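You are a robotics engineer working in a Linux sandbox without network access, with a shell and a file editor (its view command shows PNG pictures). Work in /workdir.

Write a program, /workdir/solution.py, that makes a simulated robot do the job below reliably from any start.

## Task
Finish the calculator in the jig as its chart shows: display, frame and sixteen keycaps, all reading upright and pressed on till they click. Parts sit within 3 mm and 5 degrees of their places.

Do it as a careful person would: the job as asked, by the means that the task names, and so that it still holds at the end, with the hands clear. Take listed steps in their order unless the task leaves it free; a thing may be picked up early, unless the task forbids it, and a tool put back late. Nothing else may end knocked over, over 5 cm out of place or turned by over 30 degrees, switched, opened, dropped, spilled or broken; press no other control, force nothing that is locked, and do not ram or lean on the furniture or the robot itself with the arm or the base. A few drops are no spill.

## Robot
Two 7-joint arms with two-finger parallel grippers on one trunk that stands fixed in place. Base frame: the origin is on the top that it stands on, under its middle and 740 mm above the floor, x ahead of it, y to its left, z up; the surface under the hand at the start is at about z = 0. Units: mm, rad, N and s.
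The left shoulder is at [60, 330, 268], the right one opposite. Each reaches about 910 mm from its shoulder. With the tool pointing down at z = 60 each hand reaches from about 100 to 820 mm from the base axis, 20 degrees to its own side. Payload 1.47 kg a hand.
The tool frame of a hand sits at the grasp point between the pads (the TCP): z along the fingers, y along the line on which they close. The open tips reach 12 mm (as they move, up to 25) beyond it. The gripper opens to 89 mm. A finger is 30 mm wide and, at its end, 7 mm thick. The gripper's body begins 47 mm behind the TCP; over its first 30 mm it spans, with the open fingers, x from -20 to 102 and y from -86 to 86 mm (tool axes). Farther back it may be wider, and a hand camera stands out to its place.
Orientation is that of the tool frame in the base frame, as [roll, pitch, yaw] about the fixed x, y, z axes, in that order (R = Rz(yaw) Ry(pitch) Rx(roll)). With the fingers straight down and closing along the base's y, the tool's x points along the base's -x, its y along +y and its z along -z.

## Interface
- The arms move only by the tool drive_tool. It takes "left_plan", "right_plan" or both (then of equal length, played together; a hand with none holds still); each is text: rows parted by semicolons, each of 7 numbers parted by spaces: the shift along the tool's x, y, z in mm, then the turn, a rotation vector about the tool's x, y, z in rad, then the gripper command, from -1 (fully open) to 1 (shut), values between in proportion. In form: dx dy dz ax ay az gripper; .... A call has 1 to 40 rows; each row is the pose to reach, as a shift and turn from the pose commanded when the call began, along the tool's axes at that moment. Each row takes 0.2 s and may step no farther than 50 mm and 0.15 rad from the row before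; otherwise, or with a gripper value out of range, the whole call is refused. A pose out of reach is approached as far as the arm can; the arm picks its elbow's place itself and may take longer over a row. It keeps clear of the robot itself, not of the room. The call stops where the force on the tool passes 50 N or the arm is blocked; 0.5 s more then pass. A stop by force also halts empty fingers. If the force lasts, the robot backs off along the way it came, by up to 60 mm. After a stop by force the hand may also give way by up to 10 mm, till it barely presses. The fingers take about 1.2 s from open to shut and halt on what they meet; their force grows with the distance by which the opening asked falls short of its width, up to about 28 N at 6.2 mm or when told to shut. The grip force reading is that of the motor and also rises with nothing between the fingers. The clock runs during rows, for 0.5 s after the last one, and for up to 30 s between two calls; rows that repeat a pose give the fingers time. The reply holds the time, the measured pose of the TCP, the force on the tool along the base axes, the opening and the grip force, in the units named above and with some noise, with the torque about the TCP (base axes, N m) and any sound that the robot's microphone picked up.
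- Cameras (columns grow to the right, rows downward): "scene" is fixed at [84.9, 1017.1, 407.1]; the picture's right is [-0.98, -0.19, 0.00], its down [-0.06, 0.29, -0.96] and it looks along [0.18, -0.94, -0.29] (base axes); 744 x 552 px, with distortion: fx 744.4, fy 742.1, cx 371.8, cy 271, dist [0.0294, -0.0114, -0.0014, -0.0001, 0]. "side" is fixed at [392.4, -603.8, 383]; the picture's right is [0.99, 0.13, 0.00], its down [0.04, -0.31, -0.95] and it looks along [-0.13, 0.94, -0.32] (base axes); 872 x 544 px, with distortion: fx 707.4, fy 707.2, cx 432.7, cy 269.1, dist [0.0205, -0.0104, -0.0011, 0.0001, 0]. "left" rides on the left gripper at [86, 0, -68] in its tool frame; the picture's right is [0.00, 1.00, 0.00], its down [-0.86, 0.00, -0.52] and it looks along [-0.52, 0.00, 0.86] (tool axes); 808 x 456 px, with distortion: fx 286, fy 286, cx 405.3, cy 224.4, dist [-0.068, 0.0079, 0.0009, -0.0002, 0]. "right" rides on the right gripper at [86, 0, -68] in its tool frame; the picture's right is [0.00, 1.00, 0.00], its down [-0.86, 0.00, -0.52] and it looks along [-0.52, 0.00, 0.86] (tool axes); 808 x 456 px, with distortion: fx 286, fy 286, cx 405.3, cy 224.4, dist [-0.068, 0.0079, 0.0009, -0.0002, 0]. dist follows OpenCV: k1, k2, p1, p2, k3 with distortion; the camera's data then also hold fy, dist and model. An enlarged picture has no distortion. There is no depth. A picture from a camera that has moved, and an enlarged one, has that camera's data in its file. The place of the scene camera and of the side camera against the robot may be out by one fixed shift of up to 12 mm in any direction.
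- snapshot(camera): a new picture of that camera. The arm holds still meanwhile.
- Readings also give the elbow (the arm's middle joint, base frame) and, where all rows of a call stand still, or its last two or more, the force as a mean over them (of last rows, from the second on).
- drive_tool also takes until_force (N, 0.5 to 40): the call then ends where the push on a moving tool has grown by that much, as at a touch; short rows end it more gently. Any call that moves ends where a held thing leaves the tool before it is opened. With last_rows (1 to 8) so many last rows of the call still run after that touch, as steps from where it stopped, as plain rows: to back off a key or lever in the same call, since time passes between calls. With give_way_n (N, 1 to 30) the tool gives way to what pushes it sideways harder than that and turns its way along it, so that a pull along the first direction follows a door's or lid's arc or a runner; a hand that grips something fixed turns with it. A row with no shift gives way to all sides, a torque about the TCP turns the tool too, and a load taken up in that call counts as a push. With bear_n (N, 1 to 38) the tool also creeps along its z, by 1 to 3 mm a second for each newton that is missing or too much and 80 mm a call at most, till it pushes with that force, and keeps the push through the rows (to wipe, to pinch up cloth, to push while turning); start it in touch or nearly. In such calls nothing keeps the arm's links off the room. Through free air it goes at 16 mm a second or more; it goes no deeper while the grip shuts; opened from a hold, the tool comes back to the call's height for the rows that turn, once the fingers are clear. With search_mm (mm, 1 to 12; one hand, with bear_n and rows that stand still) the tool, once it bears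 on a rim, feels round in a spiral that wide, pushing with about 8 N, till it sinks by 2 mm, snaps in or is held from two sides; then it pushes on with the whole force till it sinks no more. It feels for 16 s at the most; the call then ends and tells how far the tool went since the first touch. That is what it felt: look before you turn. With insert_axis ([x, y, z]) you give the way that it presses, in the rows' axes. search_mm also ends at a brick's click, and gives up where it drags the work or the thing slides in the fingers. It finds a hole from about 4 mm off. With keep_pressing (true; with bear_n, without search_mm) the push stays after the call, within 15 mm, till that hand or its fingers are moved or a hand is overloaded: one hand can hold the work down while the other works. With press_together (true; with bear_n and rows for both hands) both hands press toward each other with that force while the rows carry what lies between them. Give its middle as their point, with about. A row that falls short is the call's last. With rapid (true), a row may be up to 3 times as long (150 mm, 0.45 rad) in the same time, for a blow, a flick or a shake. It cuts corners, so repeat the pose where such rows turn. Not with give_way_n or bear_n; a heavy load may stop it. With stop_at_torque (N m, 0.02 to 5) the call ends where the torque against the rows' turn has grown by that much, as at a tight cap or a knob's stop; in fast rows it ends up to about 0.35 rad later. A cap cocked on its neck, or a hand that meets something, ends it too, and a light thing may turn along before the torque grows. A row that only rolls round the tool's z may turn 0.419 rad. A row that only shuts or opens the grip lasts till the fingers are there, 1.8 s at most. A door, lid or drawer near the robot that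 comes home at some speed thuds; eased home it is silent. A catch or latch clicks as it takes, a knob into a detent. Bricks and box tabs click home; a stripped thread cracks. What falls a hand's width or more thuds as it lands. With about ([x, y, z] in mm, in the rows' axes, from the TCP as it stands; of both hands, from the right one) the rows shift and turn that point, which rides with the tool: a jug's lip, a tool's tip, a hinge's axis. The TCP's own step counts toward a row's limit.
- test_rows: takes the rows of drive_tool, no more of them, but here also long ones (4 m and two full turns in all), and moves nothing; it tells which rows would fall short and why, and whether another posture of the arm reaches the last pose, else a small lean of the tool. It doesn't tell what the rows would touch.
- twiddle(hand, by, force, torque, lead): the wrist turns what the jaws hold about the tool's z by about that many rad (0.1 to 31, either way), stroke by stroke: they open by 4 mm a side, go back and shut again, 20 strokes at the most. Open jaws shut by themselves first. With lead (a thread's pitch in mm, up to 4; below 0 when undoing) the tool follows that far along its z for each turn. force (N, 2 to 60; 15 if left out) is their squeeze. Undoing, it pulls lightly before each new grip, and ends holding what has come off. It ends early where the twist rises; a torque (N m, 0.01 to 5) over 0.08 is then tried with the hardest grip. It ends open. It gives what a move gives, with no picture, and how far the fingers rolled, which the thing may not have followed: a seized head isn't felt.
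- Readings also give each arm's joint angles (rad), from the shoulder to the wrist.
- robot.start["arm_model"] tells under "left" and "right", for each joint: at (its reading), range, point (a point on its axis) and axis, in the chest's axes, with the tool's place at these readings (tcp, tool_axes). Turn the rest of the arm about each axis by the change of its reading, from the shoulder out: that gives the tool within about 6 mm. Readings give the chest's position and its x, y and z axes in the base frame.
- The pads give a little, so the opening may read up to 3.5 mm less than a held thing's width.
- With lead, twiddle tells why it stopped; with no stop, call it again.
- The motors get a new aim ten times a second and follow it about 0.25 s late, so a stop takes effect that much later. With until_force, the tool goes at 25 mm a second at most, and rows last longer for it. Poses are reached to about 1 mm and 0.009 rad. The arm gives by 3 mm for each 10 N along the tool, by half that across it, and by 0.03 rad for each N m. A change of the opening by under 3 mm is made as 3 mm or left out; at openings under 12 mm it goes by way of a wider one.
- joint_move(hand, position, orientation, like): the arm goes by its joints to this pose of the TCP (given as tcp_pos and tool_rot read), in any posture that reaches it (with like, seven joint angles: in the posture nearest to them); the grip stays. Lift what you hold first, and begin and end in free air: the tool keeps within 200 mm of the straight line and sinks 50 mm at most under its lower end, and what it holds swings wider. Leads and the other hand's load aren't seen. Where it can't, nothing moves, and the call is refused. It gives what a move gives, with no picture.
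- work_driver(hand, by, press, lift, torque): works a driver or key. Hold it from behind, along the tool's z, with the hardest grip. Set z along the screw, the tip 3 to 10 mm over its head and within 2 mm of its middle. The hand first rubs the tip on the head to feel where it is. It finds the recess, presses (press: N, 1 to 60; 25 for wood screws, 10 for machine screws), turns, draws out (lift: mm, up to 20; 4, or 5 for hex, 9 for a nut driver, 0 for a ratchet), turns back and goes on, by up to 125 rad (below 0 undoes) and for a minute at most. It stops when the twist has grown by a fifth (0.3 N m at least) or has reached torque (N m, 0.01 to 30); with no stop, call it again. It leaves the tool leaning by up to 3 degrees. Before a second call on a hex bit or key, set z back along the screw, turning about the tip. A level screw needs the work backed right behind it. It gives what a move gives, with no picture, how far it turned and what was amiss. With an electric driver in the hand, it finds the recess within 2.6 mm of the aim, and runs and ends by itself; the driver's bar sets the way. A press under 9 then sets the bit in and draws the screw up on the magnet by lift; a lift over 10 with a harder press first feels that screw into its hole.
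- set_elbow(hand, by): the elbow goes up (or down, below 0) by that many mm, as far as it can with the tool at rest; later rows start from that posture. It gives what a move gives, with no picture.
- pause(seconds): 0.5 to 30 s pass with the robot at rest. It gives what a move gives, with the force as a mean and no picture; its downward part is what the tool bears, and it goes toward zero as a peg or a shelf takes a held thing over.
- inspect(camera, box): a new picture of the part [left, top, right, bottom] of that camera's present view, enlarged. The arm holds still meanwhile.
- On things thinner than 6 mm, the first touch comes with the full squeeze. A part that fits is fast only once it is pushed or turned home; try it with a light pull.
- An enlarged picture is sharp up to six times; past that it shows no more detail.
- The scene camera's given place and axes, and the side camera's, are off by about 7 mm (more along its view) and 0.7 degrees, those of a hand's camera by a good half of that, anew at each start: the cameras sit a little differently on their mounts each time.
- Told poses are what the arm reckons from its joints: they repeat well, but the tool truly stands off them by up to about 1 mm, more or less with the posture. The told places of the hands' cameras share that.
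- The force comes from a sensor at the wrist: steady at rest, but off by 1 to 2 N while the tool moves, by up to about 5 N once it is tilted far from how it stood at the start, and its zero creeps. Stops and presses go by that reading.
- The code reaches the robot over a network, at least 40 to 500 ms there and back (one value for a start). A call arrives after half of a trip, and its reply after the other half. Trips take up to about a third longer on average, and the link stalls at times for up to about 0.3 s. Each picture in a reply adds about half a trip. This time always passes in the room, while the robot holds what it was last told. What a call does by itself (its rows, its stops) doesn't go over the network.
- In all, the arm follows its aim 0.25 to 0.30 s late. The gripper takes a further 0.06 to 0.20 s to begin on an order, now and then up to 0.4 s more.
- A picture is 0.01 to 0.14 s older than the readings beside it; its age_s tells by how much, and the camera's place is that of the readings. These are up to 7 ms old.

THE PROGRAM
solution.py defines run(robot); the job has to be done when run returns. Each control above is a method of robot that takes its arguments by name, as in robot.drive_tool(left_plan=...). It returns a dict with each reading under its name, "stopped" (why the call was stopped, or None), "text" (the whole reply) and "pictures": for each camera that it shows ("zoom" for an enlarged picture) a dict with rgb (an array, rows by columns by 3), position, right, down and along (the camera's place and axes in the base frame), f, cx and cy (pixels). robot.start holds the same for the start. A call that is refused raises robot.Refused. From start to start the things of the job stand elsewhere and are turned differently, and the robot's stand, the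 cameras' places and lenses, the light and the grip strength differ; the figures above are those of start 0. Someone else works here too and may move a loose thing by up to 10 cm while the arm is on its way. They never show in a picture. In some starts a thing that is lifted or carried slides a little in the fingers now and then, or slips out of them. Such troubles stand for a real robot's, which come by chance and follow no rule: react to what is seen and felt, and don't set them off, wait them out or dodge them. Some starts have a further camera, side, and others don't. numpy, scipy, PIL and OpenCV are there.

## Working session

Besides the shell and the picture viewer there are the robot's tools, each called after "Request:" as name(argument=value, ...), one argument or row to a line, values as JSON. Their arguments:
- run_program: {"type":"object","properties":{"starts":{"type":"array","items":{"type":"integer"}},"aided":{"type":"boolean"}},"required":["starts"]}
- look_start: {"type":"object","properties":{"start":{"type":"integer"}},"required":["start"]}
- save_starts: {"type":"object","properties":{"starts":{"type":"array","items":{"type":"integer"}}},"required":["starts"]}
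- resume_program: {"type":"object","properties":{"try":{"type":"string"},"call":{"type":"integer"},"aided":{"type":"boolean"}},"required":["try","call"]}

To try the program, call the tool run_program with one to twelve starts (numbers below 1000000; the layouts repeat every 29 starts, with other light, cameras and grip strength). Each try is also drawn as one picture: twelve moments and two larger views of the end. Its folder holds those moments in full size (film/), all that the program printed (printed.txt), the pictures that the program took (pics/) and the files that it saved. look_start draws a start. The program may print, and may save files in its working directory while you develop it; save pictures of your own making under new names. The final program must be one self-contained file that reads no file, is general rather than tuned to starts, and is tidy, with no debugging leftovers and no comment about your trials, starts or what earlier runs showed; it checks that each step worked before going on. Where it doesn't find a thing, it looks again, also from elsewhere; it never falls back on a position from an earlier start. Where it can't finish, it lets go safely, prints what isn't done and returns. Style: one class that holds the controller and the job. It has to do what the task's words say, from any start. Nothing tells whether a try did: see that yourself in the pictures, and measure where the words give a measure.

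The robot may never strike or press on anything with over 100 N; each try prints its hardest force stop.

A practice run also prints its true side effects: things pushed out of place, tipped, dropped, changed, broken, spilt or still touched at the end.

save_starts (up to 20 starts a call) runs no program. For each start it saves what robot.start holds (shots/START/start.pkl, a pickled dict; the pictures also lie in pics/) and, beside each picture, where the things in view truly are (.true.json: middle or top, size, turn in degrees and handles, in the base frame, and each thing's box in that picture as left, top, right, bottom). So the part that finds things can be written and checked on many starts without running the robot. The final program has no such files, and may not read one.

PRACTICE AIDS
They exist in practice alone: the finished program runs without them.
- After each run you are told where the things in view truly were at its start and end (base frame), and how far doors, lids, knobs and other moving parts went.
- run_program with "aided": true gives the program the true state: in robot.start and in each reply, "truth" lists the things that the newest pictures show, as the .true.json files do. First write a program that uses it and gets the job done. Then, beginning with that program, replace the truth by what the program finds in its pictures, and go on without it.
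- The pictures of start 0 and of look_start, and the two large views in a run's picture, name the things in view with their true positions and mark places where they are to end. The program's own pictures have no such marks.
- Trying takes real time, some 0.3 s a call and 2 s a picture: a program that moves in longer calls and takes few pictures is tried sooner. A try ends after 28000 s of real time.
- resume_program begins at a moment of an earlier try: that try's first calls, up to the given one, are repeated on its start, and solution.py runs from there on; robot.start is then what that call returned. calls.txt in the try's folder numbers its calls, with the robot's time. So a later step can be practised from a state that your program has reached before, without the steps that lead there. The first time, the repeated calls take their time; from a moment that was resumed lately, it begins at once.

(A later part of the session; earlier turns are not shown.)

View /tmp/a.png

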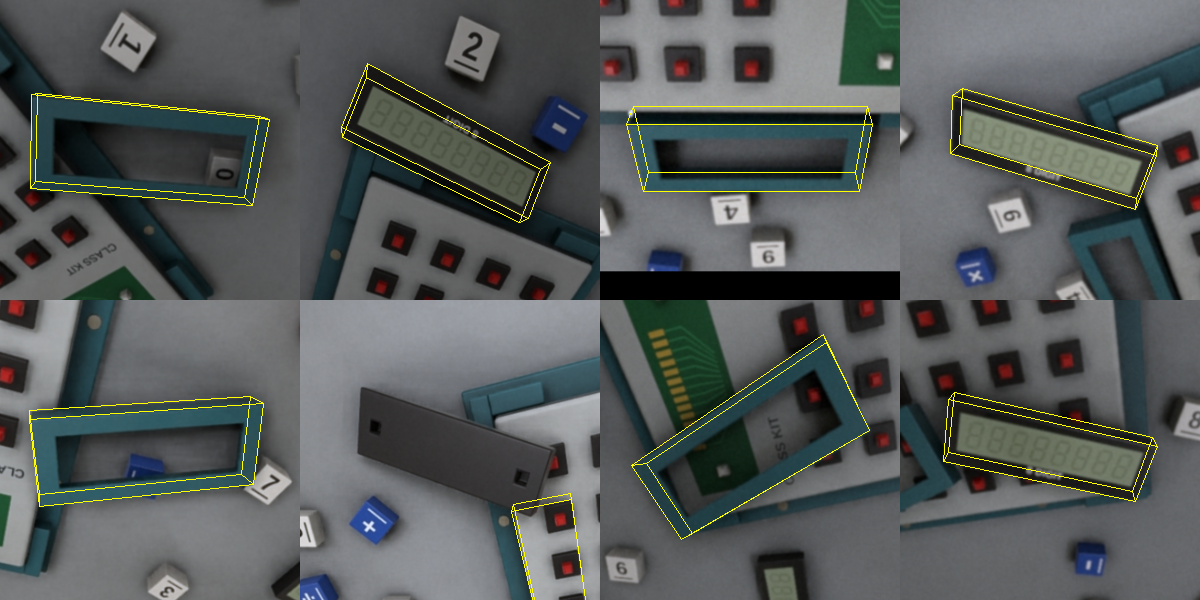

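```bash
cd /workdir && ls && cat mk.sh && wc -l dev/*.py && cat dev/vision.py
```

```text
ba1.npy
ba1.py
base.py
cal.py
dev
ev.sh
lg.sh
meas.py
mk.sh
mont.py
ov.py
ov2.py
pics
pl.sh
probe1.py
probe2.py
probe3.py
probe4.py
probe5.py
probe6.py
prof.py
runs
sheet.py
shots
solution.py
start0
vt.py
#!/bin/bash
cd /workdir; cat dev/vision.py dev/job.py dev/trace.py "$@" > solution.py; python3 -c "import solution"
  118 dev/boxes.py
   87 dev/collect.py
   14 dev/data.py
   42 dev/fitglyph.py
  536 dev/job.py
   20 dev/strays.py
   21 dev/t_box.py
   27 dev/t_survey.py
   77 dev/trace.py
  407 dev/vision.py
   51 dev/x_stray.py
 1400 total
"""Finishes the calculator kit: display, frame and sixteen keycaps."""

from types import SimpleNamespace

import cv2
import numpy as np
from scipy.optimize import least_squares
from scipy.spatial.transform import Rotation

PI = np.pi
UP = np.array([0.0, 0.0, 1.0])

# The kit. Board axes: origin under the keypad's middle, x toward the display, y to the left.
# A part's pose is that of the middle of its top face, with x the way its print reads up.
KEYPAD = "789/456x123-C0=+"
STEMS = np.array([[(1.5 - row) * 29, (1.5 - col) * 28, 27.8] for row in range(4) for col in range(4)])
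SIZE = {"display": (32, 100, 11), "frame": (44, 112, 14), **dict.fromkeys(KEYPAD, (19, 19, 13))}
SEAT = {"display": (99.5, 0, 32), "frame": (99.5, 0, 35),
        **{key: (x, y, 38) for key, (x, y, _) in zip(KEYPAD, STEMS)}}
FRAME_SOLID = [((side * 19.5, 0, -7), (2.5, 56, 7)) for side in (-1, 1)] + [
    ((0, side * 53.5, -7), (22, 2.5, 7)) for side in (-1, 1)] + [
    ((side * 17.75, 0, -1), (4.25, 56, 1)) for side in (-1, 1)] + [
    ((0, side * 51, -1), (22, 5, 1)) for side in (-1, 1)]
CHART_HALF_WIDTH = 214

# The print of each key: stroke width and strokes, as "right,up" in mm from its middle.
GLYPHS = {
    "7": (1.5, "-2.5,5.5 2.6,5.4 0.2,0.9 -0.7,-1.1 -0.9,-2.7"),
    "8": (1.4, "-1.2,1.5 -2.6,3.7 -1.7,5.4 0.7,5.7 2.3,4.3 1.2,1.7 -1.2,1.7 -2.7,-0.2 "
               "-2.2,-2.2 -0.2,-2.9 1.9,-2.2 2.5,-0.2 0.9,1.8"),
    "9": (1.5, "2.4,1.5 -1,0.7 -2.5,1.8 -2.5,4.6 -0.4,5.7 1.7,4.9 2.4,1 1.5,-2 -0.6,-2.8 -2.3,-1.9"),
    "/": (1.8, "-3.4,2.1 3,2.1 | -0.3,5.3 -0.3,5.1 | -0.3,-0.9 -0.2,-1.1"),
    "4": (1.4, "1.6,-2.8 1.6,5.6 0.5,5.3 -3.2,-0.6 3,-0.8"),
    "5": (1.5, "2.1,5.7 -2.1,5.6 -2.4,1.8 0.8,2.4 2.5,1 2.1,-1.9 -0.4,-2.9 -2.5,-1.6"),
    "6": (1.5, "-2.6,1.3 0.6,2.1 2.3,1 2.1,-1.8 0.1,-2.8 -1.9,-1.9 -2.7,1.5 -1.9,4.8 0.2,5.7 1.9,4.8"),
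    "x": (1.7, "-2.7,4.7 2.7,-0.6 | 2.7,4.7 -2.7,-0.6"),
    "1": (1.6, "-2.2,4.5 0.4,5.6 0.3,-2.7 | -2.2,-2.7 2.7,-2.7"),
    "2": (1.5, "-2.5,4.3 -0.8,5.7 1.8,5.1 2.2,2.8 -2,-1.3 -2.7,-2.6 2.4,-2.7"),
    "3": (1.5, "-2.5,4.4 -0.6,5.7 1.9,5 2,2.8 -0.2,1.5 2.3,0.2 2.1,-2.1 -0.7,-2.8 -2.7,-1.4"),
    "-": (2.3, "-2.5,1.4 2.6,1.4"),
    "C": (1.5, "3.1,3.9 1.3,5.1 -1.5,4.8 -3,3 -2.9,-0.4 -1.3,-2 1.4,-2.2 3.1,-0.9"),
    "0": (1.6, "-0.5,5.6 -2,4.7 -2.6,1.1 -1.9,-2 0,-2.8 1.7,-1.9 2.3,1.1 1.9,4.5 0.7,5.5"),
    "=": (1.4, "-2.4,3.9 2.4,3.9 | -2.4,0.6 2.4,0.6"),
    "+": (1.8, "-3,2 3,2 | 0,5.1 0,-1.1"),
}
BAR = (0.9, "-5.5,-6.42 5.5,-6.42")

# The robot: the axis of each arm, round posts as (axis, radius, height), and the bracket between them.
ARM_AXIS = {"left": np.array([60.0, 330.0]), "right": np.array([60.0, -330.0])}
POSTS = [(axis, radius, height) for axis in ARM_AXIS.values() for radius, height in ((64, 13), (52, 300))] + [
    (np.zeros(2), 58, 85)]
BRACKET = ((-130, -40, 70), (75, 40, 125))
MOST_TWIST = 2.95


def wrap(angle):
    return (angle + PI) % (2 * PI) - PI


def spin(x=0.0, y=0.0, z=0.0):
    """The rotation matrix of a rotation vector."""
    return cv2.Rodrigues(np.array([x, y, z], float))[0]


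def rigid(position, rotation=np.eye(3)):
    pose = np.eye(4)
    pose[:3, :3], pose[:3, 3] = rotation, position
    return pose


def level(x, y, z, yaw=0.0):
    return rigid((x, y, z), spin(z=yaw))


def offset(change):
    """The pose of a shift and a rotation vector."""
    return rigid(change[:3], spin(*change[3:]))


def change_of(pose):
    return np.r_[pose[:3, 3], Rotation.from_matrix(pose[:3, :3]).as_rotvec()]


def between(start, goal, step):
    """Poses on the straight way to the goal, none farther from the last than step mm or a row's turn."""
    change = change_of(np.linalg.inv(start) @ goal)
    rows = int(max(np.linalg.norm(change[:3]) / step, np.linalg.norm(change[3:]) / 0.13)) + 1
    return [start @ offset(change * row / rows) for row in range(1, rows + 1)]


def carry(pose, points):
    return np.asarray(points, float) @ pose[:3, :3].T + pose[:3, 3]


def yaw_of(pose):
    return np.arctan2(pose[1, 0], pose[0, 0])


def camera_view(picture, mount, balance):
    """A picture with its camera's data, corrected for the camera's seat and colour cast."""
    axes = np.stack([picture["right"], picture["down"], picture["along"]], 1)
    return SimpleNamespace(
        rgb=cv2.GaussianBlur((picture["rgb"] * balance).astype(np.float32), (0, 0), 0.7),
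        pose=rigid(picture["position"], axes) @ offset(mount),
        focal=np.array([picture["f"], picture.get("fy", picture["f"])]),
        centre=np.array([picture["cx"], picture["cy"]]), dist=picture.get("dist"))


def project(view, points):
    seen = (points - view.pose[:3, 3]) @ view.pose[:3, :3]
    flat = seen[..., :2] / np.maximum(seen[..., 2:], 1.0)
    if view.dist is not None:
        k1, k2, p1, p2, k3 = view.dist
        x, y = flat[..., 0], flat[..., 1]
        r = x * x + y * y
        flat = np.stack([x * k + 2 * p1 * x * y + p2 * (r + 2 * x * x),
                         y * k + p1 * (r + 2 * y * y) + 2 * p2 * x * y], -1)
    return view.centre + view.focal * flat


def colours(view, points):
    """The picture's colours at a grid or list of points; black outside the picture."""
    pixels = project(view, points).astype(np.float32)
    rgb = cv2.remap(view.rgb, pixels.reshape(len(points), -1, 2), None, cv2.INTER_LINEAR)
    return rgb.reshape(points.shape)


def grey(rgb):
    return (rgb[..., 0] + rgb[..., 1] + rgb[..., 2]) / 765


def red(rgb):
    r, g, b = rgb[..., 0], rgb[..., 1], rgb[..., 2]
    return np.clip((r - np.maximum(g, b) - 2 * np.maximum(g - b, 0)) / (r + 20), 0, 1)


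def teal(rgb):
    r, g, b = rgb[..., 0], rgb[..., 1], rgb[..., 2]
    return np.clip((np.minimum(g, b) - r - 0.5 * np.maximum(abs(g - b) - 0.15 * g, 0)) / (g + 4), 0.08, 0.3)


def plane(low, high, step, z=0.0):
    x, y = np.meshgrid(*(np.arange(a, b + step / 2, step) for a, b in zip(low, high)), indexing="ij")
    return np.stack([x, y, np.full_like(x, z)], -1)


def pattern(points, values, tone, levelled=True):
    """What a tone is to read at points of a part, up to brightness, contrast and, if levelled, even shading."""
    flat = points.reshape(-1, 3)
    shading = np.linalg.qr(np.c_[np.ones(len(flat)), flat[:, :2 * levelled]])[0]
    made = SimpleNamespace(points=points, tone=tone, shading=shading)
    made.values = normalised(made, values)
    return made


def normalised(pat, values):
    values = values.ravel() - pat.shading @ (pat.shading.T @ values.ravel())
    return values / np.sqrt(values @ values + 1e-5 * len(values))


def edges(values, faint):
    """A grid's fine detail at even contrast, which shade and glare hardly change."""
    detail = values - cv2.GaussianBlur(values, (0, 0), 4)
    return detail / np.sqrt(cv2.GaussianBlur(detail * detail, (0, 0), 6) + faint ** 2)


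def print_edges(rgb):
    return edges(grey(rgb), 0.035)


def screen_edges(rgb):
    return edges(grey(rgb) + (rgb[..., 1] - rgb[..., 2]) / 128, 0.03)


def soft(inside, blur):
    return 0.5 + 0.5 * np.tanh(inside / (2 * blur))


def patch(points, x_range, half_y, blur):
    x, y = points[..., 0], points[..., 1]
    return soft(np.minimum(np.minimum(x - x_range[0], x_range[1] - x), half_y - abs(y)), blur)


def ink(points, width, strokes):
    spots = np.stack([-points[..., 1], points[..., 0]], -1)
    away = np.full(points.shape[:-1], np.inf)
    for stroke in strokes.split("|"):
        corners = np.array([corner.split(",") for corner in stroke.split()], float)
        for a, b in zip(corners, corners[1:]):
            along = np.clip((spots - a) @ (b - a) / ((b - a) @ (b - a)), 0, 1)
            away = np.minimum(away, np.linalg.norm(spots - a - along[..., None] * (b - a), axis=-1))
    return soft(width / 2 - away, 0.22)


def shadow(points, solid, eye, blur):
    """Which points of a grid lie in the outline of a solid made of boxes, seen from eye."""
    rays = points - eye + 1e-6
    hit = np.zeros(points.shape[:-1], bool)
    for middle, half in solid:
        a, b = (np.subtract(middle, half) - eye) / rays, (np.add(middle, half) - eye) / rays
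        hit |= np.minimum(a, b).max(-1) < np.maximum(a, b).min(-1)
    return cv2.GaussianBlur(hit.astype(float), (0, 0), blur)


def make_patterns():
    face = plane((-8, -8), (8, 8), 0.4)
    made = {key: pattern(face, (-1 if key.isdigit() else 1) * (ink(face, *GLYPHS[key]) + ink(face, *BAR)), grey)
            for key in KEYPAD}
    made["socket"] = pattern(face, -patch(face, (-3, 3), 3, 0.3), grey)
    strip = plane((-2.2, -8.4), (2.2, 8.4), 0.2)
    made["bar"] = pattern(strip, ink(strip - (6.42, 0, 0), *BAR), grey)
    face = plane((-14.7, -48.3), (14.7, 48.3), 0.7)
    screen = patch(face, (-7.7, 11.5), 44, 0.3) + 0.4 * patch(face, (-12.2, -8.3), 9, 0.3)
    made["display"] = pattern(face, screen, grey)
    made["screen"] = pattern(face, edges(0.4 * screen, 0.03), screen_edges)
    face = plane((-28, -62), (28, 62), 1.0)
    made["frame"] = pattern(face, shadow(face, FRAME_SOLID, 1e4 * UP, 2), teal)
    face = plane((-58, -56), (58, 56), 1.0)
    away = np.linalg.norm(face[:, :, None, :2] - STEMS[:, :2], axis=-1).min(-1)
    made["keypad"] = pattern(face, soft(3.5 - away, 0.8), red)
    face = plane((-5, -250), (5, 250), 1.0)
    made["chart"] = pattern(face, patch(face, (0, 50), CHART_HALF_WIDTH, 0.8), grey, False)
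    return made


PATTERNS = make_patterns()


def looks_of(name, view, pose):
    """The pattern of a part at about this pose; the frame's is its outline from this camera."""
    if name != "frame":
        return PATTERNS["screen" if name == "display" else name]
    eye = carry(np.linalg.inv(pose), view.pose[:3, 3])
    face = plane((-35, -70), (35, 70), 0.35)
    inside = shadow(face, FRAME_SOLID, eye, 1.2)
    near = abs(cv2.GaussianBlur(inside, (0, 0), 7) - 0.5) < 0.42
    return pattern(face[::2, ::2][near[::2, ::2]], inside[::2, ::2][near[::2, ::2]], teal)


def likeness(name, view, pose):
    """The pattern of a part's top as this picture shows it."""
    x, y, _ = SIZE[name]
    step, tone = (0.2, print_edges) if name in KEYPAD else (0.4, screen_edges)
    face = plane((1.5 - x / 2, 1.5 - y / 2), (x / 2 - 1.5, y / 2 - 1.5), step)
    return pattern(face, tone(colours(view, carry(pose, face))), tone)


def reading(view, pat, pose):
    return normalised(pat, pat.tone(colours(view, carry(pose, pat.points))))


def match(view, pat, pose):
    return reading(view, pat, pose) @ pat.values


def fit(view, pat, pose, free=(0, 1, 5)):
    """Refines a pose along the free ones of its own shifts and turns; gives the match and the pose."""
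    axes, points = np.eye(6)[list(free)], pat.points.reshape(-1, 3)[::37]
    still, *moved = (project(view, carry(pose @ offset(axis / 1000), points)).ravel() for axis in (np.zeros(6), *axes))
    mixes, sizes, _ = np.linalg.svd(moved - still, full_matrices=False)
    steps = 0.2 * np.linalg.norm(moved[0] - still) * (mixes / sizes).T @ axes
    for _ in range(25):
        here = reading(view, pat, pose)
        slopes = np.stack([reading(view, pat, pose @ offset(step)) - reading(view, pat, pose @ offset(-step))
                           for step in steps], 1) / 2
        change = np.linalg.lstsq(slopes, pat.values / max(here @ pat.values, 0.4) - here, rcond=None)[0]
        pose = pose @ offset(change / max(1.0, abs(change).max() / 6) @ steps)
        if abs(change).max() < 0.1:
            break
    return match(view, pat, pose), pose


def scan(view, pat, low, high, z, yaws, step, least, either_sign=False):
    """Level poses within a rectangle at height z where a pattern shows, the best first."""
    points = pat.points.reshape(-1, 3)
    reach = int(np.ceil(np.linalg.norm(points, axis=1).max() / step))
    grid = plane(np.subtract(low, reach * step), np.add(high, reach * step), step, z)
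    image = pat.tone(colours(view, grid)).astype(np.float32)
    best, best_yaw = np.zeros((2, *image.shape), np.float32)
    for yaw in yaws:
        cells = tuple(np.rint(points @ spin(z=yaw).T / step).astype(int)[:, :2].T + reach)
        kernel, weight = np.zeros((2, 2 * reach + 1, 2 * reach + 1), np.float32)
        np.add.at(kernel, cells, pat.values / np.sqrt(len(pat.values)))
        np.add.at(weight, cells, 1 / len(pat.values))
        spread = cv2.filter2D(image * image, -1, weight) - cv2.filter2D(image, -1, weight) ** 2
        score = cv2.filter2D(image, -1, kernel) / np.sqrt(np.maximum(spread, 0) + 2e-4)
        score = abs(score) if either_sign else score
        best_yaw[score > best] = yaw
        best = np.maximum(best, score)
    best, best_yaw, grid = (array[reach:-reach, reach:-reach] for array in (best, best_yaw, grid))
    peaks = (best > least) & (best == cv2.dilate(best, np.ones((reach | 1, reach | 1), np.uint8)))
    order = np.argsort(-best[peaks])
    return [level(*spot, yaw) for spot, yaw in zip(grid[peaks][order], best_yaw[peaks][order])]


def read_keys(view, low, high, z):
    """The keys that lie print up within a rectangle with their tops at height z: {name: (match, pose)}."""
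    prints = np.array([PATTERNS[key].values for key in KEYPAD])
    found = []
    for bar in scan(view, PATTERNS["bar"], low, high, z, np.arange(0, PI, PI / 24), 0.6, 0.5, True):
        for pose in (bar @ level(6.42, 0, 0), bar @ level(-6.42, 0, 0, PI)):
            for least in (0.5, 0.7):
                scores = prints @ reading(view, PATTERNS["0"], pose)
                if scores.max() < least:
                    break
                key = KEYPAD[scores.argmax()]
                score, pose = fit(view, PATTERNS[key], pose)
            else:
                found.append((score, key, pose))
    keys = {}
    for score, key, pose in sorted(found, key=lambda entry: -entry[0]):
        apart = all(np.linalg.norm(pose[:2, 3] - other[:2, 3]) > 15 for _, other in keys.values())
        if score > 0.8 and apart and key not in keys:
            keys[key] = (score, pose)
    return keys


def label_contrast(view, pose):
    """How much lettering shows where the display has its label, under the screen."""
    return abs(np.diff(grey(colours(view, carry(pose, plane((-12, -9), (-8.5, 9), 0.25)))), axis=1)).mean()


def read_long_part(view, name, low, high, z):
    """The pose of the display or the frame within a rectangle with its top at height z, or None."""
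    best, found = 0.76, None
    for rough in scan(view, PATTERNS[name], low, high, z, np.arange(0, PI, PI / 36), 1.5, 0.4)[:4]:
        pat = looks_of(name, view, rough)
        pose = max((rough @ level(x, y, 0) for x in range(-8, 9, 2) for y in range(-8, 9, 2)),
                   key=lambda moved: match(view, pat, moved))
        for _ in range(2):
            score, pose = fit(view, looks_of(name, view, pose), pose)
        if name == "display":
            pose = max((pose, pose @ level(3.8, 0, 0, PI)), key=lambda turned: label_contrast(view, turned))
            score, pose = fit(view, looks_of(name, view, pose), pose)
        if score > best:
            best, found = score, pose
    return found


def stem_pixel(view, point):
    """Where the red stem that stands near this point shows in the picture, or None."""
    for _ in range(3):
        grid = plane(point[:2] - 7, point[:2] + 7, 0.25, point[2])
        weight = np.clip((red(colours(view, grid)) - 0.2) / 0.2, 0, 1)
        if not 15 < weight.sum() / 16 < 90:
            return None
        point = (grid * weight[..., None]).sum((0, 1)) / weight.sum()
    return project(view, point)


def tool_pose(position, heading, pitch=0.0):
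    """Fingers down with the camera toward heading; a positive pitch raises the camera."""
    return rigid(position, spin(z=heading) @ np.diag([1.0, -1.0, -1.0]) @ spin(y=pitch))


def tip_reach(opening):
    return np.sqrt(55 ** 2 - (opening / 2 - 9) ** 2) - 30


def box_points(low, high, spacing):
    """Points over the surface of a box."""
    axes = [np.linspace(a, b, int(np.ceil((b - a) / spacing)) + 1) for a, b in zip(low, high)]
    points = np.stack(np.meshgrid(*axes), -1).reshape(-1, 3)
    return points[((points == low) | (points == high)).any(1)]


def hand_points(opening):
    """The surface of the gripper and its camera, in the tool's axes."""
    inner, tip = opening / 2, tip_reach(opening)
    finger = np.vstack([box_points((-15, inner, tip - 11), (15, inner + 7, tip), 5),
                        box_points((-15, inner, -15), (15, inner + 13, tip - 11), 10),
                        box_points((-18, inner, -45), (18, inner + 28, -15), 20)])
    links = 55 + 0.35 * opening
    return np.vstack([finger, finger * (1, -1, 1),
                      box_points((-20, -links, -75), (20, links, -45), 22),
                      box_points((-27, -52, -85), (27, 52, -45), 22),
                      box_points((-55, -52, -180), (40, 52, -85), 30),
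                      box_points((66, -20, -90), (104, 20, -47), 20),
                      box_points((40, -15, -150), (80, 15, -90), 30)])


def block(pose, low, high):
    """An obstacle: a box between two corners in the axes of a pose."""
    return np.linalg.inv(pose @ rigid(np.add(low, high) / 2)), np.subtract(high, low) / 2


def part_block(name, pose):
    x, y, z = SIZE[name]
    return block(pose, (-x / 2, -y / 2, -z), (x / 2, y / 2, 0))


def part_points(name):
    x, y, z = SIZE[name]
    return box_points((-x / 2, -y / 2, -z), (x / 2, y / 2, 0), 10)


def clearance(points, blocks):
    """The least distance from the points to the blocks and to the robot's posts; below 0 inside."""
    least = np.inf
    for inverse, half in blocks:
        out = abs(carry(inverse, points)) - half
        least = min(least, (np.linalg.norm(np.maximum(out, 0), axis=1) + np.minimum(out.max(1), 0)).min())
    for axis, radius, height in POSTS:
        out = np.maximum(np.linalg.norm(points[:, :2] - axis, axis=1) - radius, points[:, 2] - height)
        least = min(least, out.min())
    return least
```

```bash
cd /workdir && cat dev/job.py
```

```text
class Assembler:
    """Controls the robot and builds the calculator."""

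    def __init__(self, robot):
        self.robot = robot
        self.state = dict(robot.start)
        self.hand = "left"
        self.opening = 88.9
        self.mount = np.zeros(6)
        self.balance = np.ones(3)
        self.lens = None
        self.perch = None
        self.perches = []
        self.board = None
        self.chart = None
        self.loose = {}
        self.seated = []
        self.held = None
        self.clicked = False
        self.surveys = 0

    # Moving

    def tool(self):
        rotation = Rotation.from_euler("xyz", self.state[self.hand + "_tool_rot"]).as_matrix()
        return rigid(self.state[self.hand + "_tcp_pos"], rotation)

    def bearing(self, position):
        x, y = np.asarray(position)[:2] - ARM_AXIS[self.hand]
        return np.arctan2(y, x)

    def twist(self, pose):
        """How far the camera is turned from pointing away from the arm's axis."""
        return wrap(yaw_of(pose) - self.bearing(pose[:3, 3]))

    def plan_text(self, changes):
        grip = np.clip(1 - self.opening / 44.45, -1, 1)
        rows = (" ".join(f"{value:.4f}" for value in (*change, grip)) for change in changes)
        return {self.hand + "_plan": "; ".join(rows)}

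    def changes_to(self, poses):
        back = np.linalg.inv(self.tool())
        changes, before = [], np.zeros(3)
        for pose in poses:
            shift, turn = np.split(change_of(back @ pose), 2)
            other = turn * (1 - 2 * PI / max(np.linalg.norm(turn), 1e-6))
            before = min((turn, other), key=lambda vector: np.linalg.norm(vector - before))
            changes.append(np.r_[shift, before])
        return changes

    def drive(self, changes, **options):
        """Runs rows; tells whether they ran to their end."""
        self.state.update(self.robot.drive_tool(**self.plan_text(changes), **options))
        self.clicked |= "snap" in self.state["text"]
        if "left the tool" in (self.state["stopped"] or "") or self.state[self.hand + "_width"] < 9:
            self.held = None
        return not self.state["stopped"]

    def set_opening(self, opening):
        rows = 2 + int(abs(opening - self.state[self.hand + "_width"]) / 14)
        self.opening = opening
        self.drive([np.zeros(6)] * rows)

    def follow(self, way):
        """Goes through the poses; tells whether the last one was reached."""
        poses = [pose for start, goal in zip([self.tool()] + way, way) for pose in between(start, goal, 42)]
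        for first in range(0, len(poses), 22):
            leg = poses[first:first + 22]
            if not self.drive(self.changes_to(leg + leg[-1:])):
                return False
            miss = self.changes_to(leg[-1:])[0]
            if np.linalg.norm(miss[:3]) > 6 or np.linalg.norm(miss[3:]) > 0.02:
                return False
        return True

    def glide(self, goal, step=30.0, **options):
        """Goes straight to a pose nearby; tells whether nothing stopped it."""
        return self.drive(self.changes_to(between(self.tool(), goal, step))[:40], **options)

    def raise_elbow(self):
        if abs(self.state[self.hand + "_joint angles"][2]) > 0.45:
            self.state.update(self.robot.set_elbow(hand=self.hand, by=300))

    def open_ground(self, position):
        """The nearest place where the hand can turn clear of the chart, the bracket and its own arm."""
        x, y, z = position
        if z < 200 and self.chart is not None:
            x = min(x, self.chart[0, 3] - 100)
        x = max(x, min(200, 400 - abs(y)))
        out = np.array([x, y]) - ARM_AXIS[self.hand]
        return np.r_[ARM_AXIS[self.hand] + out * max(1, 225 / np.linalg.norm(out)), z]

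    def route(self, goal, start=None):
        """Poses that lead out to open ground, turn the wrist there, pass over the jig and end at the goal."""
        start = self.tool() if start is None else start
        wrist = self.state[self.hand + "_joint angles"][6] * np.sign(ARM_AXIS[self.hand][1])
        turns = np.array([[self.twist(pose), np.arcsin(pose[2, 0])] for pose in (start, goal)])
        if abs(turns[0, 0]) > MOST_TWIST:
            turns[0, 0] = wrist + wrap(turns[0, 0] - wrist)
        out, back = self.open_ground(start[:3, 3]), self.open_ground(goal[:3, 3])
        places = np.vstack([np.linspace(start[:3, 3], out, 40),
                            [self.open_ground(place) for place in np.linspace(out, back, 200)],
                            np.linspace(back, goal[:3, 3], 40)])
        twist, pitch = np.vstack([[turns[0]] * 40, np.linspace(*turns, 200), [turns[1]] * 40]).T
        heading = twist + np.unwrap([self.bearing(place) for place in places])
        if self.board is not None:
            places[1:-1, 2] = np.maximum(places[:, 2], self.safe_height(places))[1:-1]
        effort = np.maximum(np.linalg.norm(np.diff(places, axis=0), axis=1) / (26 if self.held else 36),
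                            np.hypot(np.diff(heading), np.diff(pitch)) / 0.115)
        effort = np.r_[0, np.cumsum(effort + 1e-6)]
        marks = np.linspace(0, effort[-1], int(effort[-1]) + 2)[1:-1]
        way = np.array([np.interp(marks, effort, column) for column in (*places.T, heading, pitch)]).T
        return [tool_pose(row[:3], *row[3:]) for row in way] + [goal]

    def safe_height(self, places):
        """The lowest height of the tool at which it and its load pass over the loose parts and the jig."""
        spots = carry(np.linalg.inv(self.board), places)[:, :2]
        gap = np.linalg.norm(np.maximum(abs(spots - (32, 0)) - (107, 80), 0), axis=1)
        reach = 65 if self.held and self.held.name not in KEYPAD else 30
        return np.interp(gap, (reach, reach + 30), (82, 55))

    def travel(self, goal):
        return self.follow(self.route(goal))

    def can_follow(self, poses):
        every = len(poses) // 30 + 1
        changes = self.changes_to(poses)
        reply = self.robot.test_rows(**self.plan_text(changes[every - 1:-2:every] + changes[-2:]))
        return "fall short" not in reply["text"]

    # Looking

    def view_of(self, picture):
        """A picture of the hand's camera as a view, with the tool's pose at that moment."""
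        view = camera_view(picture, self.mount, self.balance)
        self.perches.append(change_of(np.linalg.inv(self.tool()) @ view.pose @ np.linalg.inv(offset(self.mount))))
        self.perch = offset(np.mean(self.perches, axis=0)) @ offset(self.mount)
        view.tool = view.pose @ np.linalg.inv(self.perch)
        return view

    def wide_view(self):
        self.lens = self.view_of(self.robot.snapshot(camera=self.hand)["pictures"][self.hand])
        return self.lens

    def close_view(self, points, margin=6):
        """An enlarged view that takes in the points."""
        lens = SimpleNamespace(**{**vars(self.lens), "pose": self.tool() @ self.perch})
        pixels, size = project(lens, points.reshape(-1, 3)), np.array(lens.rgb.shape[1::-1])
        middle = (pixels.min(0) + pixels.max(0)) / 2
        half = np.maximum(np.ptp(pixels, axis=0) / 2 + margin, (68, 38))
        low = np.clip(middle - half, 0, size - 40)
        box = [int(v) for v in (*low, *np.clip(middle + half, low + 39, size - 1))]
        return self.view_of(self.robot.inspect(camera=self.hand, box=box)["pictures"]["zoom"])

    def find_keypad(self, view, low, high):
        for pose in scan(view, PATTERNS["keypad"], low, high, STEMS[0, 2], np.radians(range(-40, 41, 4)), 2, 0.6):
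            score, pose = fit(view, PATTERNS["keypad"], pose)
            if score > 0.7:
                return level(*pose[:2, 3], 0, yaw_of(pose))
        return None

    def find_board(self):
        """Parks the right arm, then looks along the table for the keypad's stems."""
        self.hand = "right"
        self.glide(rigid((0, 0, max(0, 330 - self.tool()[2, 3]))) @ self.tool())
        self.travel(tool_pose((300, -480, 340), 0.5))
        self.hand = "left"
        self.glide(rigid((0, 0, max(0, 300 - self.tool()[2, 3]))) @ self.tool())
        for y in (400, 170, 630, 280, 510, -60):
            self.travel(tool_pose((330, y, 300), PI / 2))
            view = self.wide_view()
            self.board = self.find_keypad(view, (180, y - 180), (480, y + 100))
            if self.board is not None:
                return
        raise RuntimeError("the calculator board was not found")

    def calibrate(self):
        """Measures the board and the camera's seat together from views of the stems from all round."""
        middle = self.board[:3, 3]
        outward = self.bearing(middle)
        sights = []
        for twist, height, aside in ((2.3, 130, 0), (1.4, 160, -50), (0.2, 200, -130), (0, 130, 0),
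                                     (-0.2, 200, 130), (-1.4, 160, 50), (-2.3, 130, 0)):
            if not self.travel(tool_pose(middle + spin(z=outward) @ (0, aside, height), outward + twist)):
                continue
            view = self.close_view(carry(self.board, STEMS), 36)
            seen = self.find_keypad(view, middle[:2] - 25, middle[:2] + 25)
            if seen is None:
                continue
            pixels = {index: stem_pixel(view, stem) for index, stem in enumerate(carry(seen, STEMS))}
            shown = [index for index in pixels if pixels[index] is not None]
            sights.append((view, STEMS[shown], np.array([pixels[index] for index in shown])))
            plate = np.median(colours(view, carry(seen, plane((-60, -60), (75, 60), 3, 21))), axis=(0, 1))
            if len(sights) == 1:
                balance = plate.mean() / plate
        if len(sights) < 4:
            raise RuntimeError("the stems could not be measured")

        def misses(guess):
            board, seat = level(guess[0], guess[1], 0, guess[2]), offset(guess[3:])
            return np.concatenate([
                (project(SimpleNamespace(**{**vars(view), "pose": view.pose @ seat}), carry(board, stems))
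                 - pixels).ravel() for view, stems, pixels in sights])

        best = least_squares(misses, np.r_[middle[:2], yaw_of(self.board), np.zeros(6)], loss="soft_l1").x
        self.board, self.mount, self.balance = level(best[0], best[1], 0, best[2]), best[3:], balance

    def find_chart(self):
        """Finds the foot of the leaning chart; unseen, it is taken to stand right behind the jig."""
        guess = self.board @ level(230, 0, 0)
        self.chart = self.board @ level(200, 0, 0)
        self.travel(tool_pose(carry(self.board, (160, 0, 300)), yaw_of(self.board)))
        view = self.wide_view()
        yaws = yaw_of(guess) + np.radians(np.arange(-9, 9.1, 0.75))
        for pose in scan(view, PATTERNS["chart"], guess[:2, 3] - (40, 90), guess[:2, 3] + (30, 90), 0, yaws, 2, 0.65)[:1]:
            self.chart = fit(view, PATTERNS["chart"], pose)[1]

    def note(self, name, pose):
        if pose is not None and name not in self.seated:
            self.loose[name] = pose

    def read_table(self, low, high, view=None):
        """Notes the keys that lie on the table within a rectangle."""
        view = view or self.close_view(plane(np.subtract(low, 10), np.add(high, 10), 10, 13))
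        keys = read_keys(view, low, high, 13)
        for key, (_, pose) in keys.items():
            self.note(key, pose)
        return keys

    def survey(self, side):
        """Looks over the whole work area in strips, with the camera to one side of the hand."""
        self.surveys += 1
        near, far = 10, self.board[0, 3] + 300
        middle = (near + far) / 2
        for strip in (-220, 0, 220):
            y = self.board[1, 3] + strip
            if not self.travel(tool_pose((310, y + 25 * side, 235), side * PI / 2)):
                continue
            view = self.wide_view()
            for name in {"display", "frame"} - set(self.seated):
                self.note(name, read_long_part(view, name, (near, y - 140), (far, y + 140), SIZE[name][2]))
            for x_range in ((near, middle), (middle, far)):
                for y_range in ((y - 115, y), (y, y + 115)):
                    self.read_table(*zip(x_range, y_range))

    def locate(self, name):
        """Makes sure that a loose part's place is known, looking for it if it isn't."""
        for side in (1, -1):
            if name not in self.loose and self.surveys < 3:
                self.survey(side)
        return name in self.loose

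    def look_around(self, name, spot):
        """Looks for a part that is no longer where it was seen or held."""
        self.loose.pop(name, None)
        heading = PI / 2 if self.twist(self.tool()) > 0 else -PI / 2
        place = self.open_ground((spot[0], spot[1] + 30 * np.sign(heading), 220))
        if not self.travel(tool_pose((min(place[0], self.chart[0, 3] - 100), place[1], 220), heading)):
            return
        if name in KEYPAD:
            for y_range in ((spot[1] - 115, spot[1]), (spot[1], spot[1] + 115)):
                self.read_table(*zip((spot[0] - 115, spot[0] + 115), y_range))
        else:
            self.note(name, read_long_part(self.wide_view(), name, spot[:2] - 130, spot[:2] + 130, SIZE[name][2]))

    def look_closely(self, name):
        """Measures a loose part, and the keys beside it, from just above; gives the view."""
        pose = self.loose.pop(name)
        spot = pose[:2, 3]
        if name in KEYPAD:
            view = self.close_view(plane(spot - 40, spot + 40, 10, 13))
            self.read_table(spot - 32, spot + 32, view)
        else:
            view = self.close_view(carry(pose, part_points(name)), 30)
            self.note(name, read_long_part(view, name, spot - 15, spot + 15, pose[2, 3]))
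        return view

    def look_at_grip(self, grasp, pose):
        """Measures the gripped part while it still lies on the table; tells whether it is as planned."""
        view = self.close_view(carry(pose, part_points(grasp.name)), 22)
        pat = grasp.looks or looks_of(grasp.name, view, pose)
        shifts = plane((-3, -1.8), (3, 1.8), 0.6).reshape(-1, 3) @ spin(z=yaw_of(view.tool)).T
        pose = max((rigid(shift) @ pose for shift in shifts), key=lambda tried: match(view, pat, tried))
        score, pose = fit(view, pat, pose)
        grasp.pose = np.linalg.inv(view.tool) @ pose
        grasp.looks = grasp.looks and likeness(grasp.name, view, pose)
        grasp.score = score
        return score > 0.7

    def look_at_held(self):
        """Measures how far the held part has slid or swung between the pads; tells whether it shows there."""
        grasp = self.held
        view = self.close_view(carry(self.tool() @ grasp.pose, part_points(grasp.name)), 22)
        tool, middle, swing = view.tool, grasp.pose[:3, 3], 3 + int(abs(grasp.pose[1, 1]) > 0.7)
        pat = grasp.looks or looks_of(grasp.name, view, tool @ grasp.pose)
        for depths, tilts in (((0,), (0,)), ((-4, 0, 4, 8), np.arange(-0.45, 0.46, 0.15))):
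            tries = [tool @ rigid(middle + (slide, 0, depth), spin(y=tilt)) @ rigid(-middle) @ grasp.pose
                     for slide in np.arange(-12, 12.1, 0.6) for depth in depths for tilt in tilts]
            pose = max(tries, key=lambda tried: match(view, pat, tried))
            for _ in range(2):
                score, pose = fit(view, grasp.looks or looks_of(grasp.name, view, pose), pose, (0, 1, 2, swing))
            grasp.score = score
            if score > 0.78:
                grasp.pose = np.linalg.inv(tool) @ pose
                return True
        return False

    # Planning

    def seat(self, name):
        return self.board @ level(*SEAT[name])

    def obstacles(self, without):
        leaning = self.chart @ rigid((0, 0, 0), spin(y=PI / 6))
        return [block(np.eye(4), *BRACKET),
                block(leaning, (-5, -CHART_HALF_WIDTH - 10, -20), (200, CHART_HALF_WIDTH + 10, 320)),
                block(self.board, (-77, -81, -10), (141, 81, 22)),
                block(self.board, (-52, -50, 0), (52, 50, 25)),
                block(self.board, (-110, -500, -10), (180, -292, 20)),
                *(part_block(name, pose) for name, pose in self.loose.items() if name != without),
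                *(part_block(name, self.seat(name)) for name in self.seated)]

    @staticmethod
    def grasp(name, turn, pitch, slide):
        """A part's pose in the tool when taken at this turn, lean and shift along the fingers' width."""
        x, y, z = SIZE[name]
        width = x * abs(np.sin(turn)) + y * abs(np.cos(turn))
        tips = level(0, 0, max(z - 7.5, 2.5 + 14 * abs(np.sin(pitch))) - z, turn) @ tool_pose((slide, 0, 0), 0, pitch)
        return SimpleNamespace(name=name, width=width, opening=width + 11,
                               pose=np.linalg.inv(tips @ rigid((0, 0, -tip_reach(width)))))

    @staticmethod
    def backed_off(tool, rise=35):
        return tool @ rigid((0, 0, rise / tool[2, 2]))

    def room_for(self, grasp, part_pose, blocks):
        """The hand's least clearance at a part and on its last stretch from open ground."""
        tool = part_pose @ np.linalg.inv(grasp.pose)
        if abs(self.twist(tool)) > MOST_TWIST:
            return -np.inf
        above = self.backed_off(tool)
        way = [tool_pose(place, self.twist(above) + self.bearing(place), np.arcsin(above[2, 0]))
               for place in np.linspace(above[:3, 3], self.open_ground(above[:3, 3]), 4)[1:3]]
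        points = hand_points(grasp.opening)
        return min(clearance(carry(tool, points), blocks),
                   clearance(np.vstack([carry(pose, points) for pose in (above, *way)]), blocks[:2]))

    def reaches(self, tool):
        """Whether the arm gets from here to a pose of the tool by way of the pose above it."""
        return self.can_follow(self.route(self.backed_off(tool)) + [tool])

    def plan_direct(self, name):
        """A grasp that suits both where the part lies and its seat, or None."""
        pose, seat, blocks = self.loose[name], self.seat(name), self.obstacles(name)
        options = []
        for quarter in range(4) if name in KEYPAD else (1, 3):
            for pitch in (0, -0.2, 0.2):
                for slide in (0, -5, 5):
                    grasp = self.grasp(name, quarter * PI / 2, pitch, slide)
                    room = self.room_for(grasp, pose, blocks)
                    if room > 1.5 and abs(self.twist(seat @ np.linalg.inv(grasp.pose))) < MOST_TWIST - 0.1:
                        cost = 40 * abs(pitch) + abs(slide) + 2 * (1 - quarter % 2) + 1.5 * max(0, 8 - room)
                        options.append((cost + 0.3 * abs(self.twist(pose @ np.linalg.inv(grasp.pose))), grasp))
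        for _, grasp in sorted(options, key=lambda option: option[0]):
            back = np.linalg.inv(grasp.pose)
            if self.reaches(pose @ back) and self.reaches(seat @ back):
                return grasp
        return None

    def plan_rescue(self, name):
        """A leaning grasp that gets a part out of a tight place, or None."""
        pose, blocks = self.loose[name], self.obstacles(name)
        options = []
        for turn in np.arange(0, 2 * PI, PI / 12) if name in KEYPAD else (PI / 2, -PI / 2):
            for pitch in (0, -0.2, 0.2, -0.35, 0.35, -0.5, 0.5, -0.65, 0.65):
                for slide in (0, -5, 5, -9, 9) if name in KEYPAD else (0, -15, 15, -30, 30):
                    grasp = self.grasp(name, turn, pitch, slide)
                    room = self.room_for(grasp, pose, blocks)
                    if room > 1.0:
                        skew = abs(wrap(4 * turn)) / 4
                        options.append((10 * abs(pitch) + 0.5 * abs(slide) + 14 * skew + max(0, 6 - room), grasp))
        for _, grasp in sorted(options, key=lambda option: option[0])[:250]:
            if self.reaches(pose @ np.linalg.inv(grasp.pose)):
                return grasp
        return None

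    # Handling

    def pick(self, grasp, measured):
        """Takes a loose part up with the grasp; tells whether it is in the fingers."""
        name, back = grasp.name, np.linalg.inv(grasp.pose)
        planned = self.loose[name]
        self.opening = grasp.opening
        if not self.travel(self.backed_off(planned @ back)):
            return False
        view = self.look_closely(name)
        if name not in self.loose:
            self.look_around(name, planned[:3, 3])
            return False
        if name == "frame" and abs(wrap(yaw_of(self.loose[name]) - yaw_of(planned))) > PI / 2:
            self.loose[name] = self.loose[name] @ level(0, 0, 0, PI)
        pose = self.loose[name]
        if (np.linalg.norm(pose[:2, 3] - planned[:2, 3]) > 6 or abs(wrap(yaw_of(pose) - yaw_of(planned))) > 0.1
                or self.room_for(grasp, pose, self.obstacles(name)) < 0):
            return False
        tool = pose @ back
        grasp.looks = None if name == "frame" else likeness(name, view, pose)
        self.glide(self.backed_off(tool, 14))
        if self.glide(tool, 5, until_force=8):
            self.set_opening(0)
        gripped = self.opening == 0 and self.state[self.hand + "_width"] > 9
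        if gripped and (not measured or self.look_at_grip(grasp, pose)):
            self.held = grasp
            del self.loose[name]
            if self.glide(self.backed_off(self.tool(), 24), 8) and self.held:
                return True
        self.held = None
        self.set_opening(grasp.opening)
        self.glide(self.backed_off(tool))
        self.loose[name] = pose
        return False

    def free_spot(self, name):
        """A place on open ground near the hand where the part can lie well clear of everything."""
        blocks, here = self.obstacles(name), self.tool()[:3, 3]
        spots = plane((200, self.board[1, 3] - 230), (self.chart[0, 3] - 100, self.board[1, 3] + 230), 15, 8)
        spots = [spot for spot in spots.reshape(-1, 3) if np.linalg.norm(spot[:2] - ARM_AXIS[self.hand]) > 240]
        enough = SIZE[name][1] / 2 + 40
        return min(spots, key=lambda spot: np.linalg.norm(spot - here)
                   + 30 * max(0, enough - clearance(spot[None], blocks)))

    def set_aside(self):
        """Puts the held part down at a free spot."""
        grasp, spot = self.held, self.free_spot(self.held.name)
        tool = level(*spot[:2], SIZE[grasp.name][2]) @ np.linalg.inv(grasp.pose)
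        heading = self.bearing(spot) + np.clip(self.twist(self.tool()), -2, 2)
        pose = level(*spot[:2], SIZE[grasp.name][2], heading - yaw_of(tool))
        tool = pose @ np.linalg.inv(grasp.pose)
        if self.travel(self.backed_off(tool, 24)) and self.glide(rigid(6 * UP) @ tool):
            self.glide(rigid(-2 * UP) @ tool, 2, until_force=3)
        self.let_go(grasp.opening)
        self.note(grasp.name, pose)

    def let_go(self, opening):
        self.held = None
        self.set_opening(opening)
        self.glide(self.backed_off(self.tool(), 30), 12)

    def push(self):
        return self.state[self.hand + "_ft_force"][2]

    def bear_down(self, force, idle, **options):
        """Presses straight down, then takes the push off again."""
        down = self.tool()[:3, :3].T @ -UP
        self.drive([np.zeros(6)] * 3, bear_n=force, insert_axis=[float(v) for v in down], **options)
        if self.push() - idle > 2:
            self.glide(rigid(0.3 * (self.push() - idle) * UP) @ self.tool())

    def press_home(self):
        """Carries the held part to its seat and presses it on; tells whether it clicked."""
        grasp, seat = self.held, self.seat(self.held.name)
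        rim = 11 if grasp.name == "frame" else 6
        self.clicked = False
        if not self.travel(rigid(28 * UP) @ seat @ np.linalg.inv(grasp.pose)):
            return False
        for search in (3, 4):
            if not (self.held and self.look_at_held()):
                return False
            tool = seat @ np.linalg.inv(grasp.pose)
            if abs(tool[2, 0]) > 0.3:
                return False
            if not self.glide(rigid((rim + 3) * UP) @ tool, 10):
                return False
            idle = self.push()
            self.bear_down(12, idle)
            if not self.clicked and self.tool()[2, 3] - tool[2, 3] > 3.3:
                self.bear_down(12, idle, search_mm=search)
            if not self.clicked and np.linalg.norm(self.tool()[:3, 3] - tool[:3, 3]) < 3.3:
                self.bear_down(28, idle)
            if self.clicked:
                return True
            self.glide(rigid(28 * UP) @ tool, 8)
        return False

    def install(self, name):
        """Gets one part onto its seat; tells whether it clicked home."""
        for _ in range(5):
            if not self.locate(name):
                return False
            self.raise_elbow()
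            grasp = self.plan_direct(name)
            direct = grasp is not None
            grasp = grasp or self.plan_rescue(name)
            if grasp is None:
                return False
            if not self.pick(grasp, direct):
                continue
            if direct and self.press_home():
                self.let_go(grasp.width + (3 if name in KEYPAD else 8))
                self.seated.append(name)
                return True
            if self.held:
                self.set_aside()
            else:
                spot = self.tool()[:3, 3]
                self.let_go(88.9)
                self.look_around(name, spot)
        return False

    def build(self):
        self.find_board()
        self.calibrate()
        self.find_chart()
        self.survey(-1)
        for name in ("display", "frame"):
            if not self.install(name):
                raise RuntimeError(f"the {name} could not be fitted")
        for _ in range(2):
            for key in KEYPAD:
                if key not in self.seated:
                    self.install(key)

    def run(self):
        try:
            self.build()
        except RuntimeError as error:
            print("Stopped:", error)
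        self.travel(tool_pose(carry(self.board, (20, 0, 200)), PI / 2))
        self.close_view(carry(self.board, plane((-70, -70), (130, 70), 10, 30)))
        print("Not fitted:", [name for name in SIZE if name not in self.seated])


def run(robot):
    Assembler(robot).run()
```

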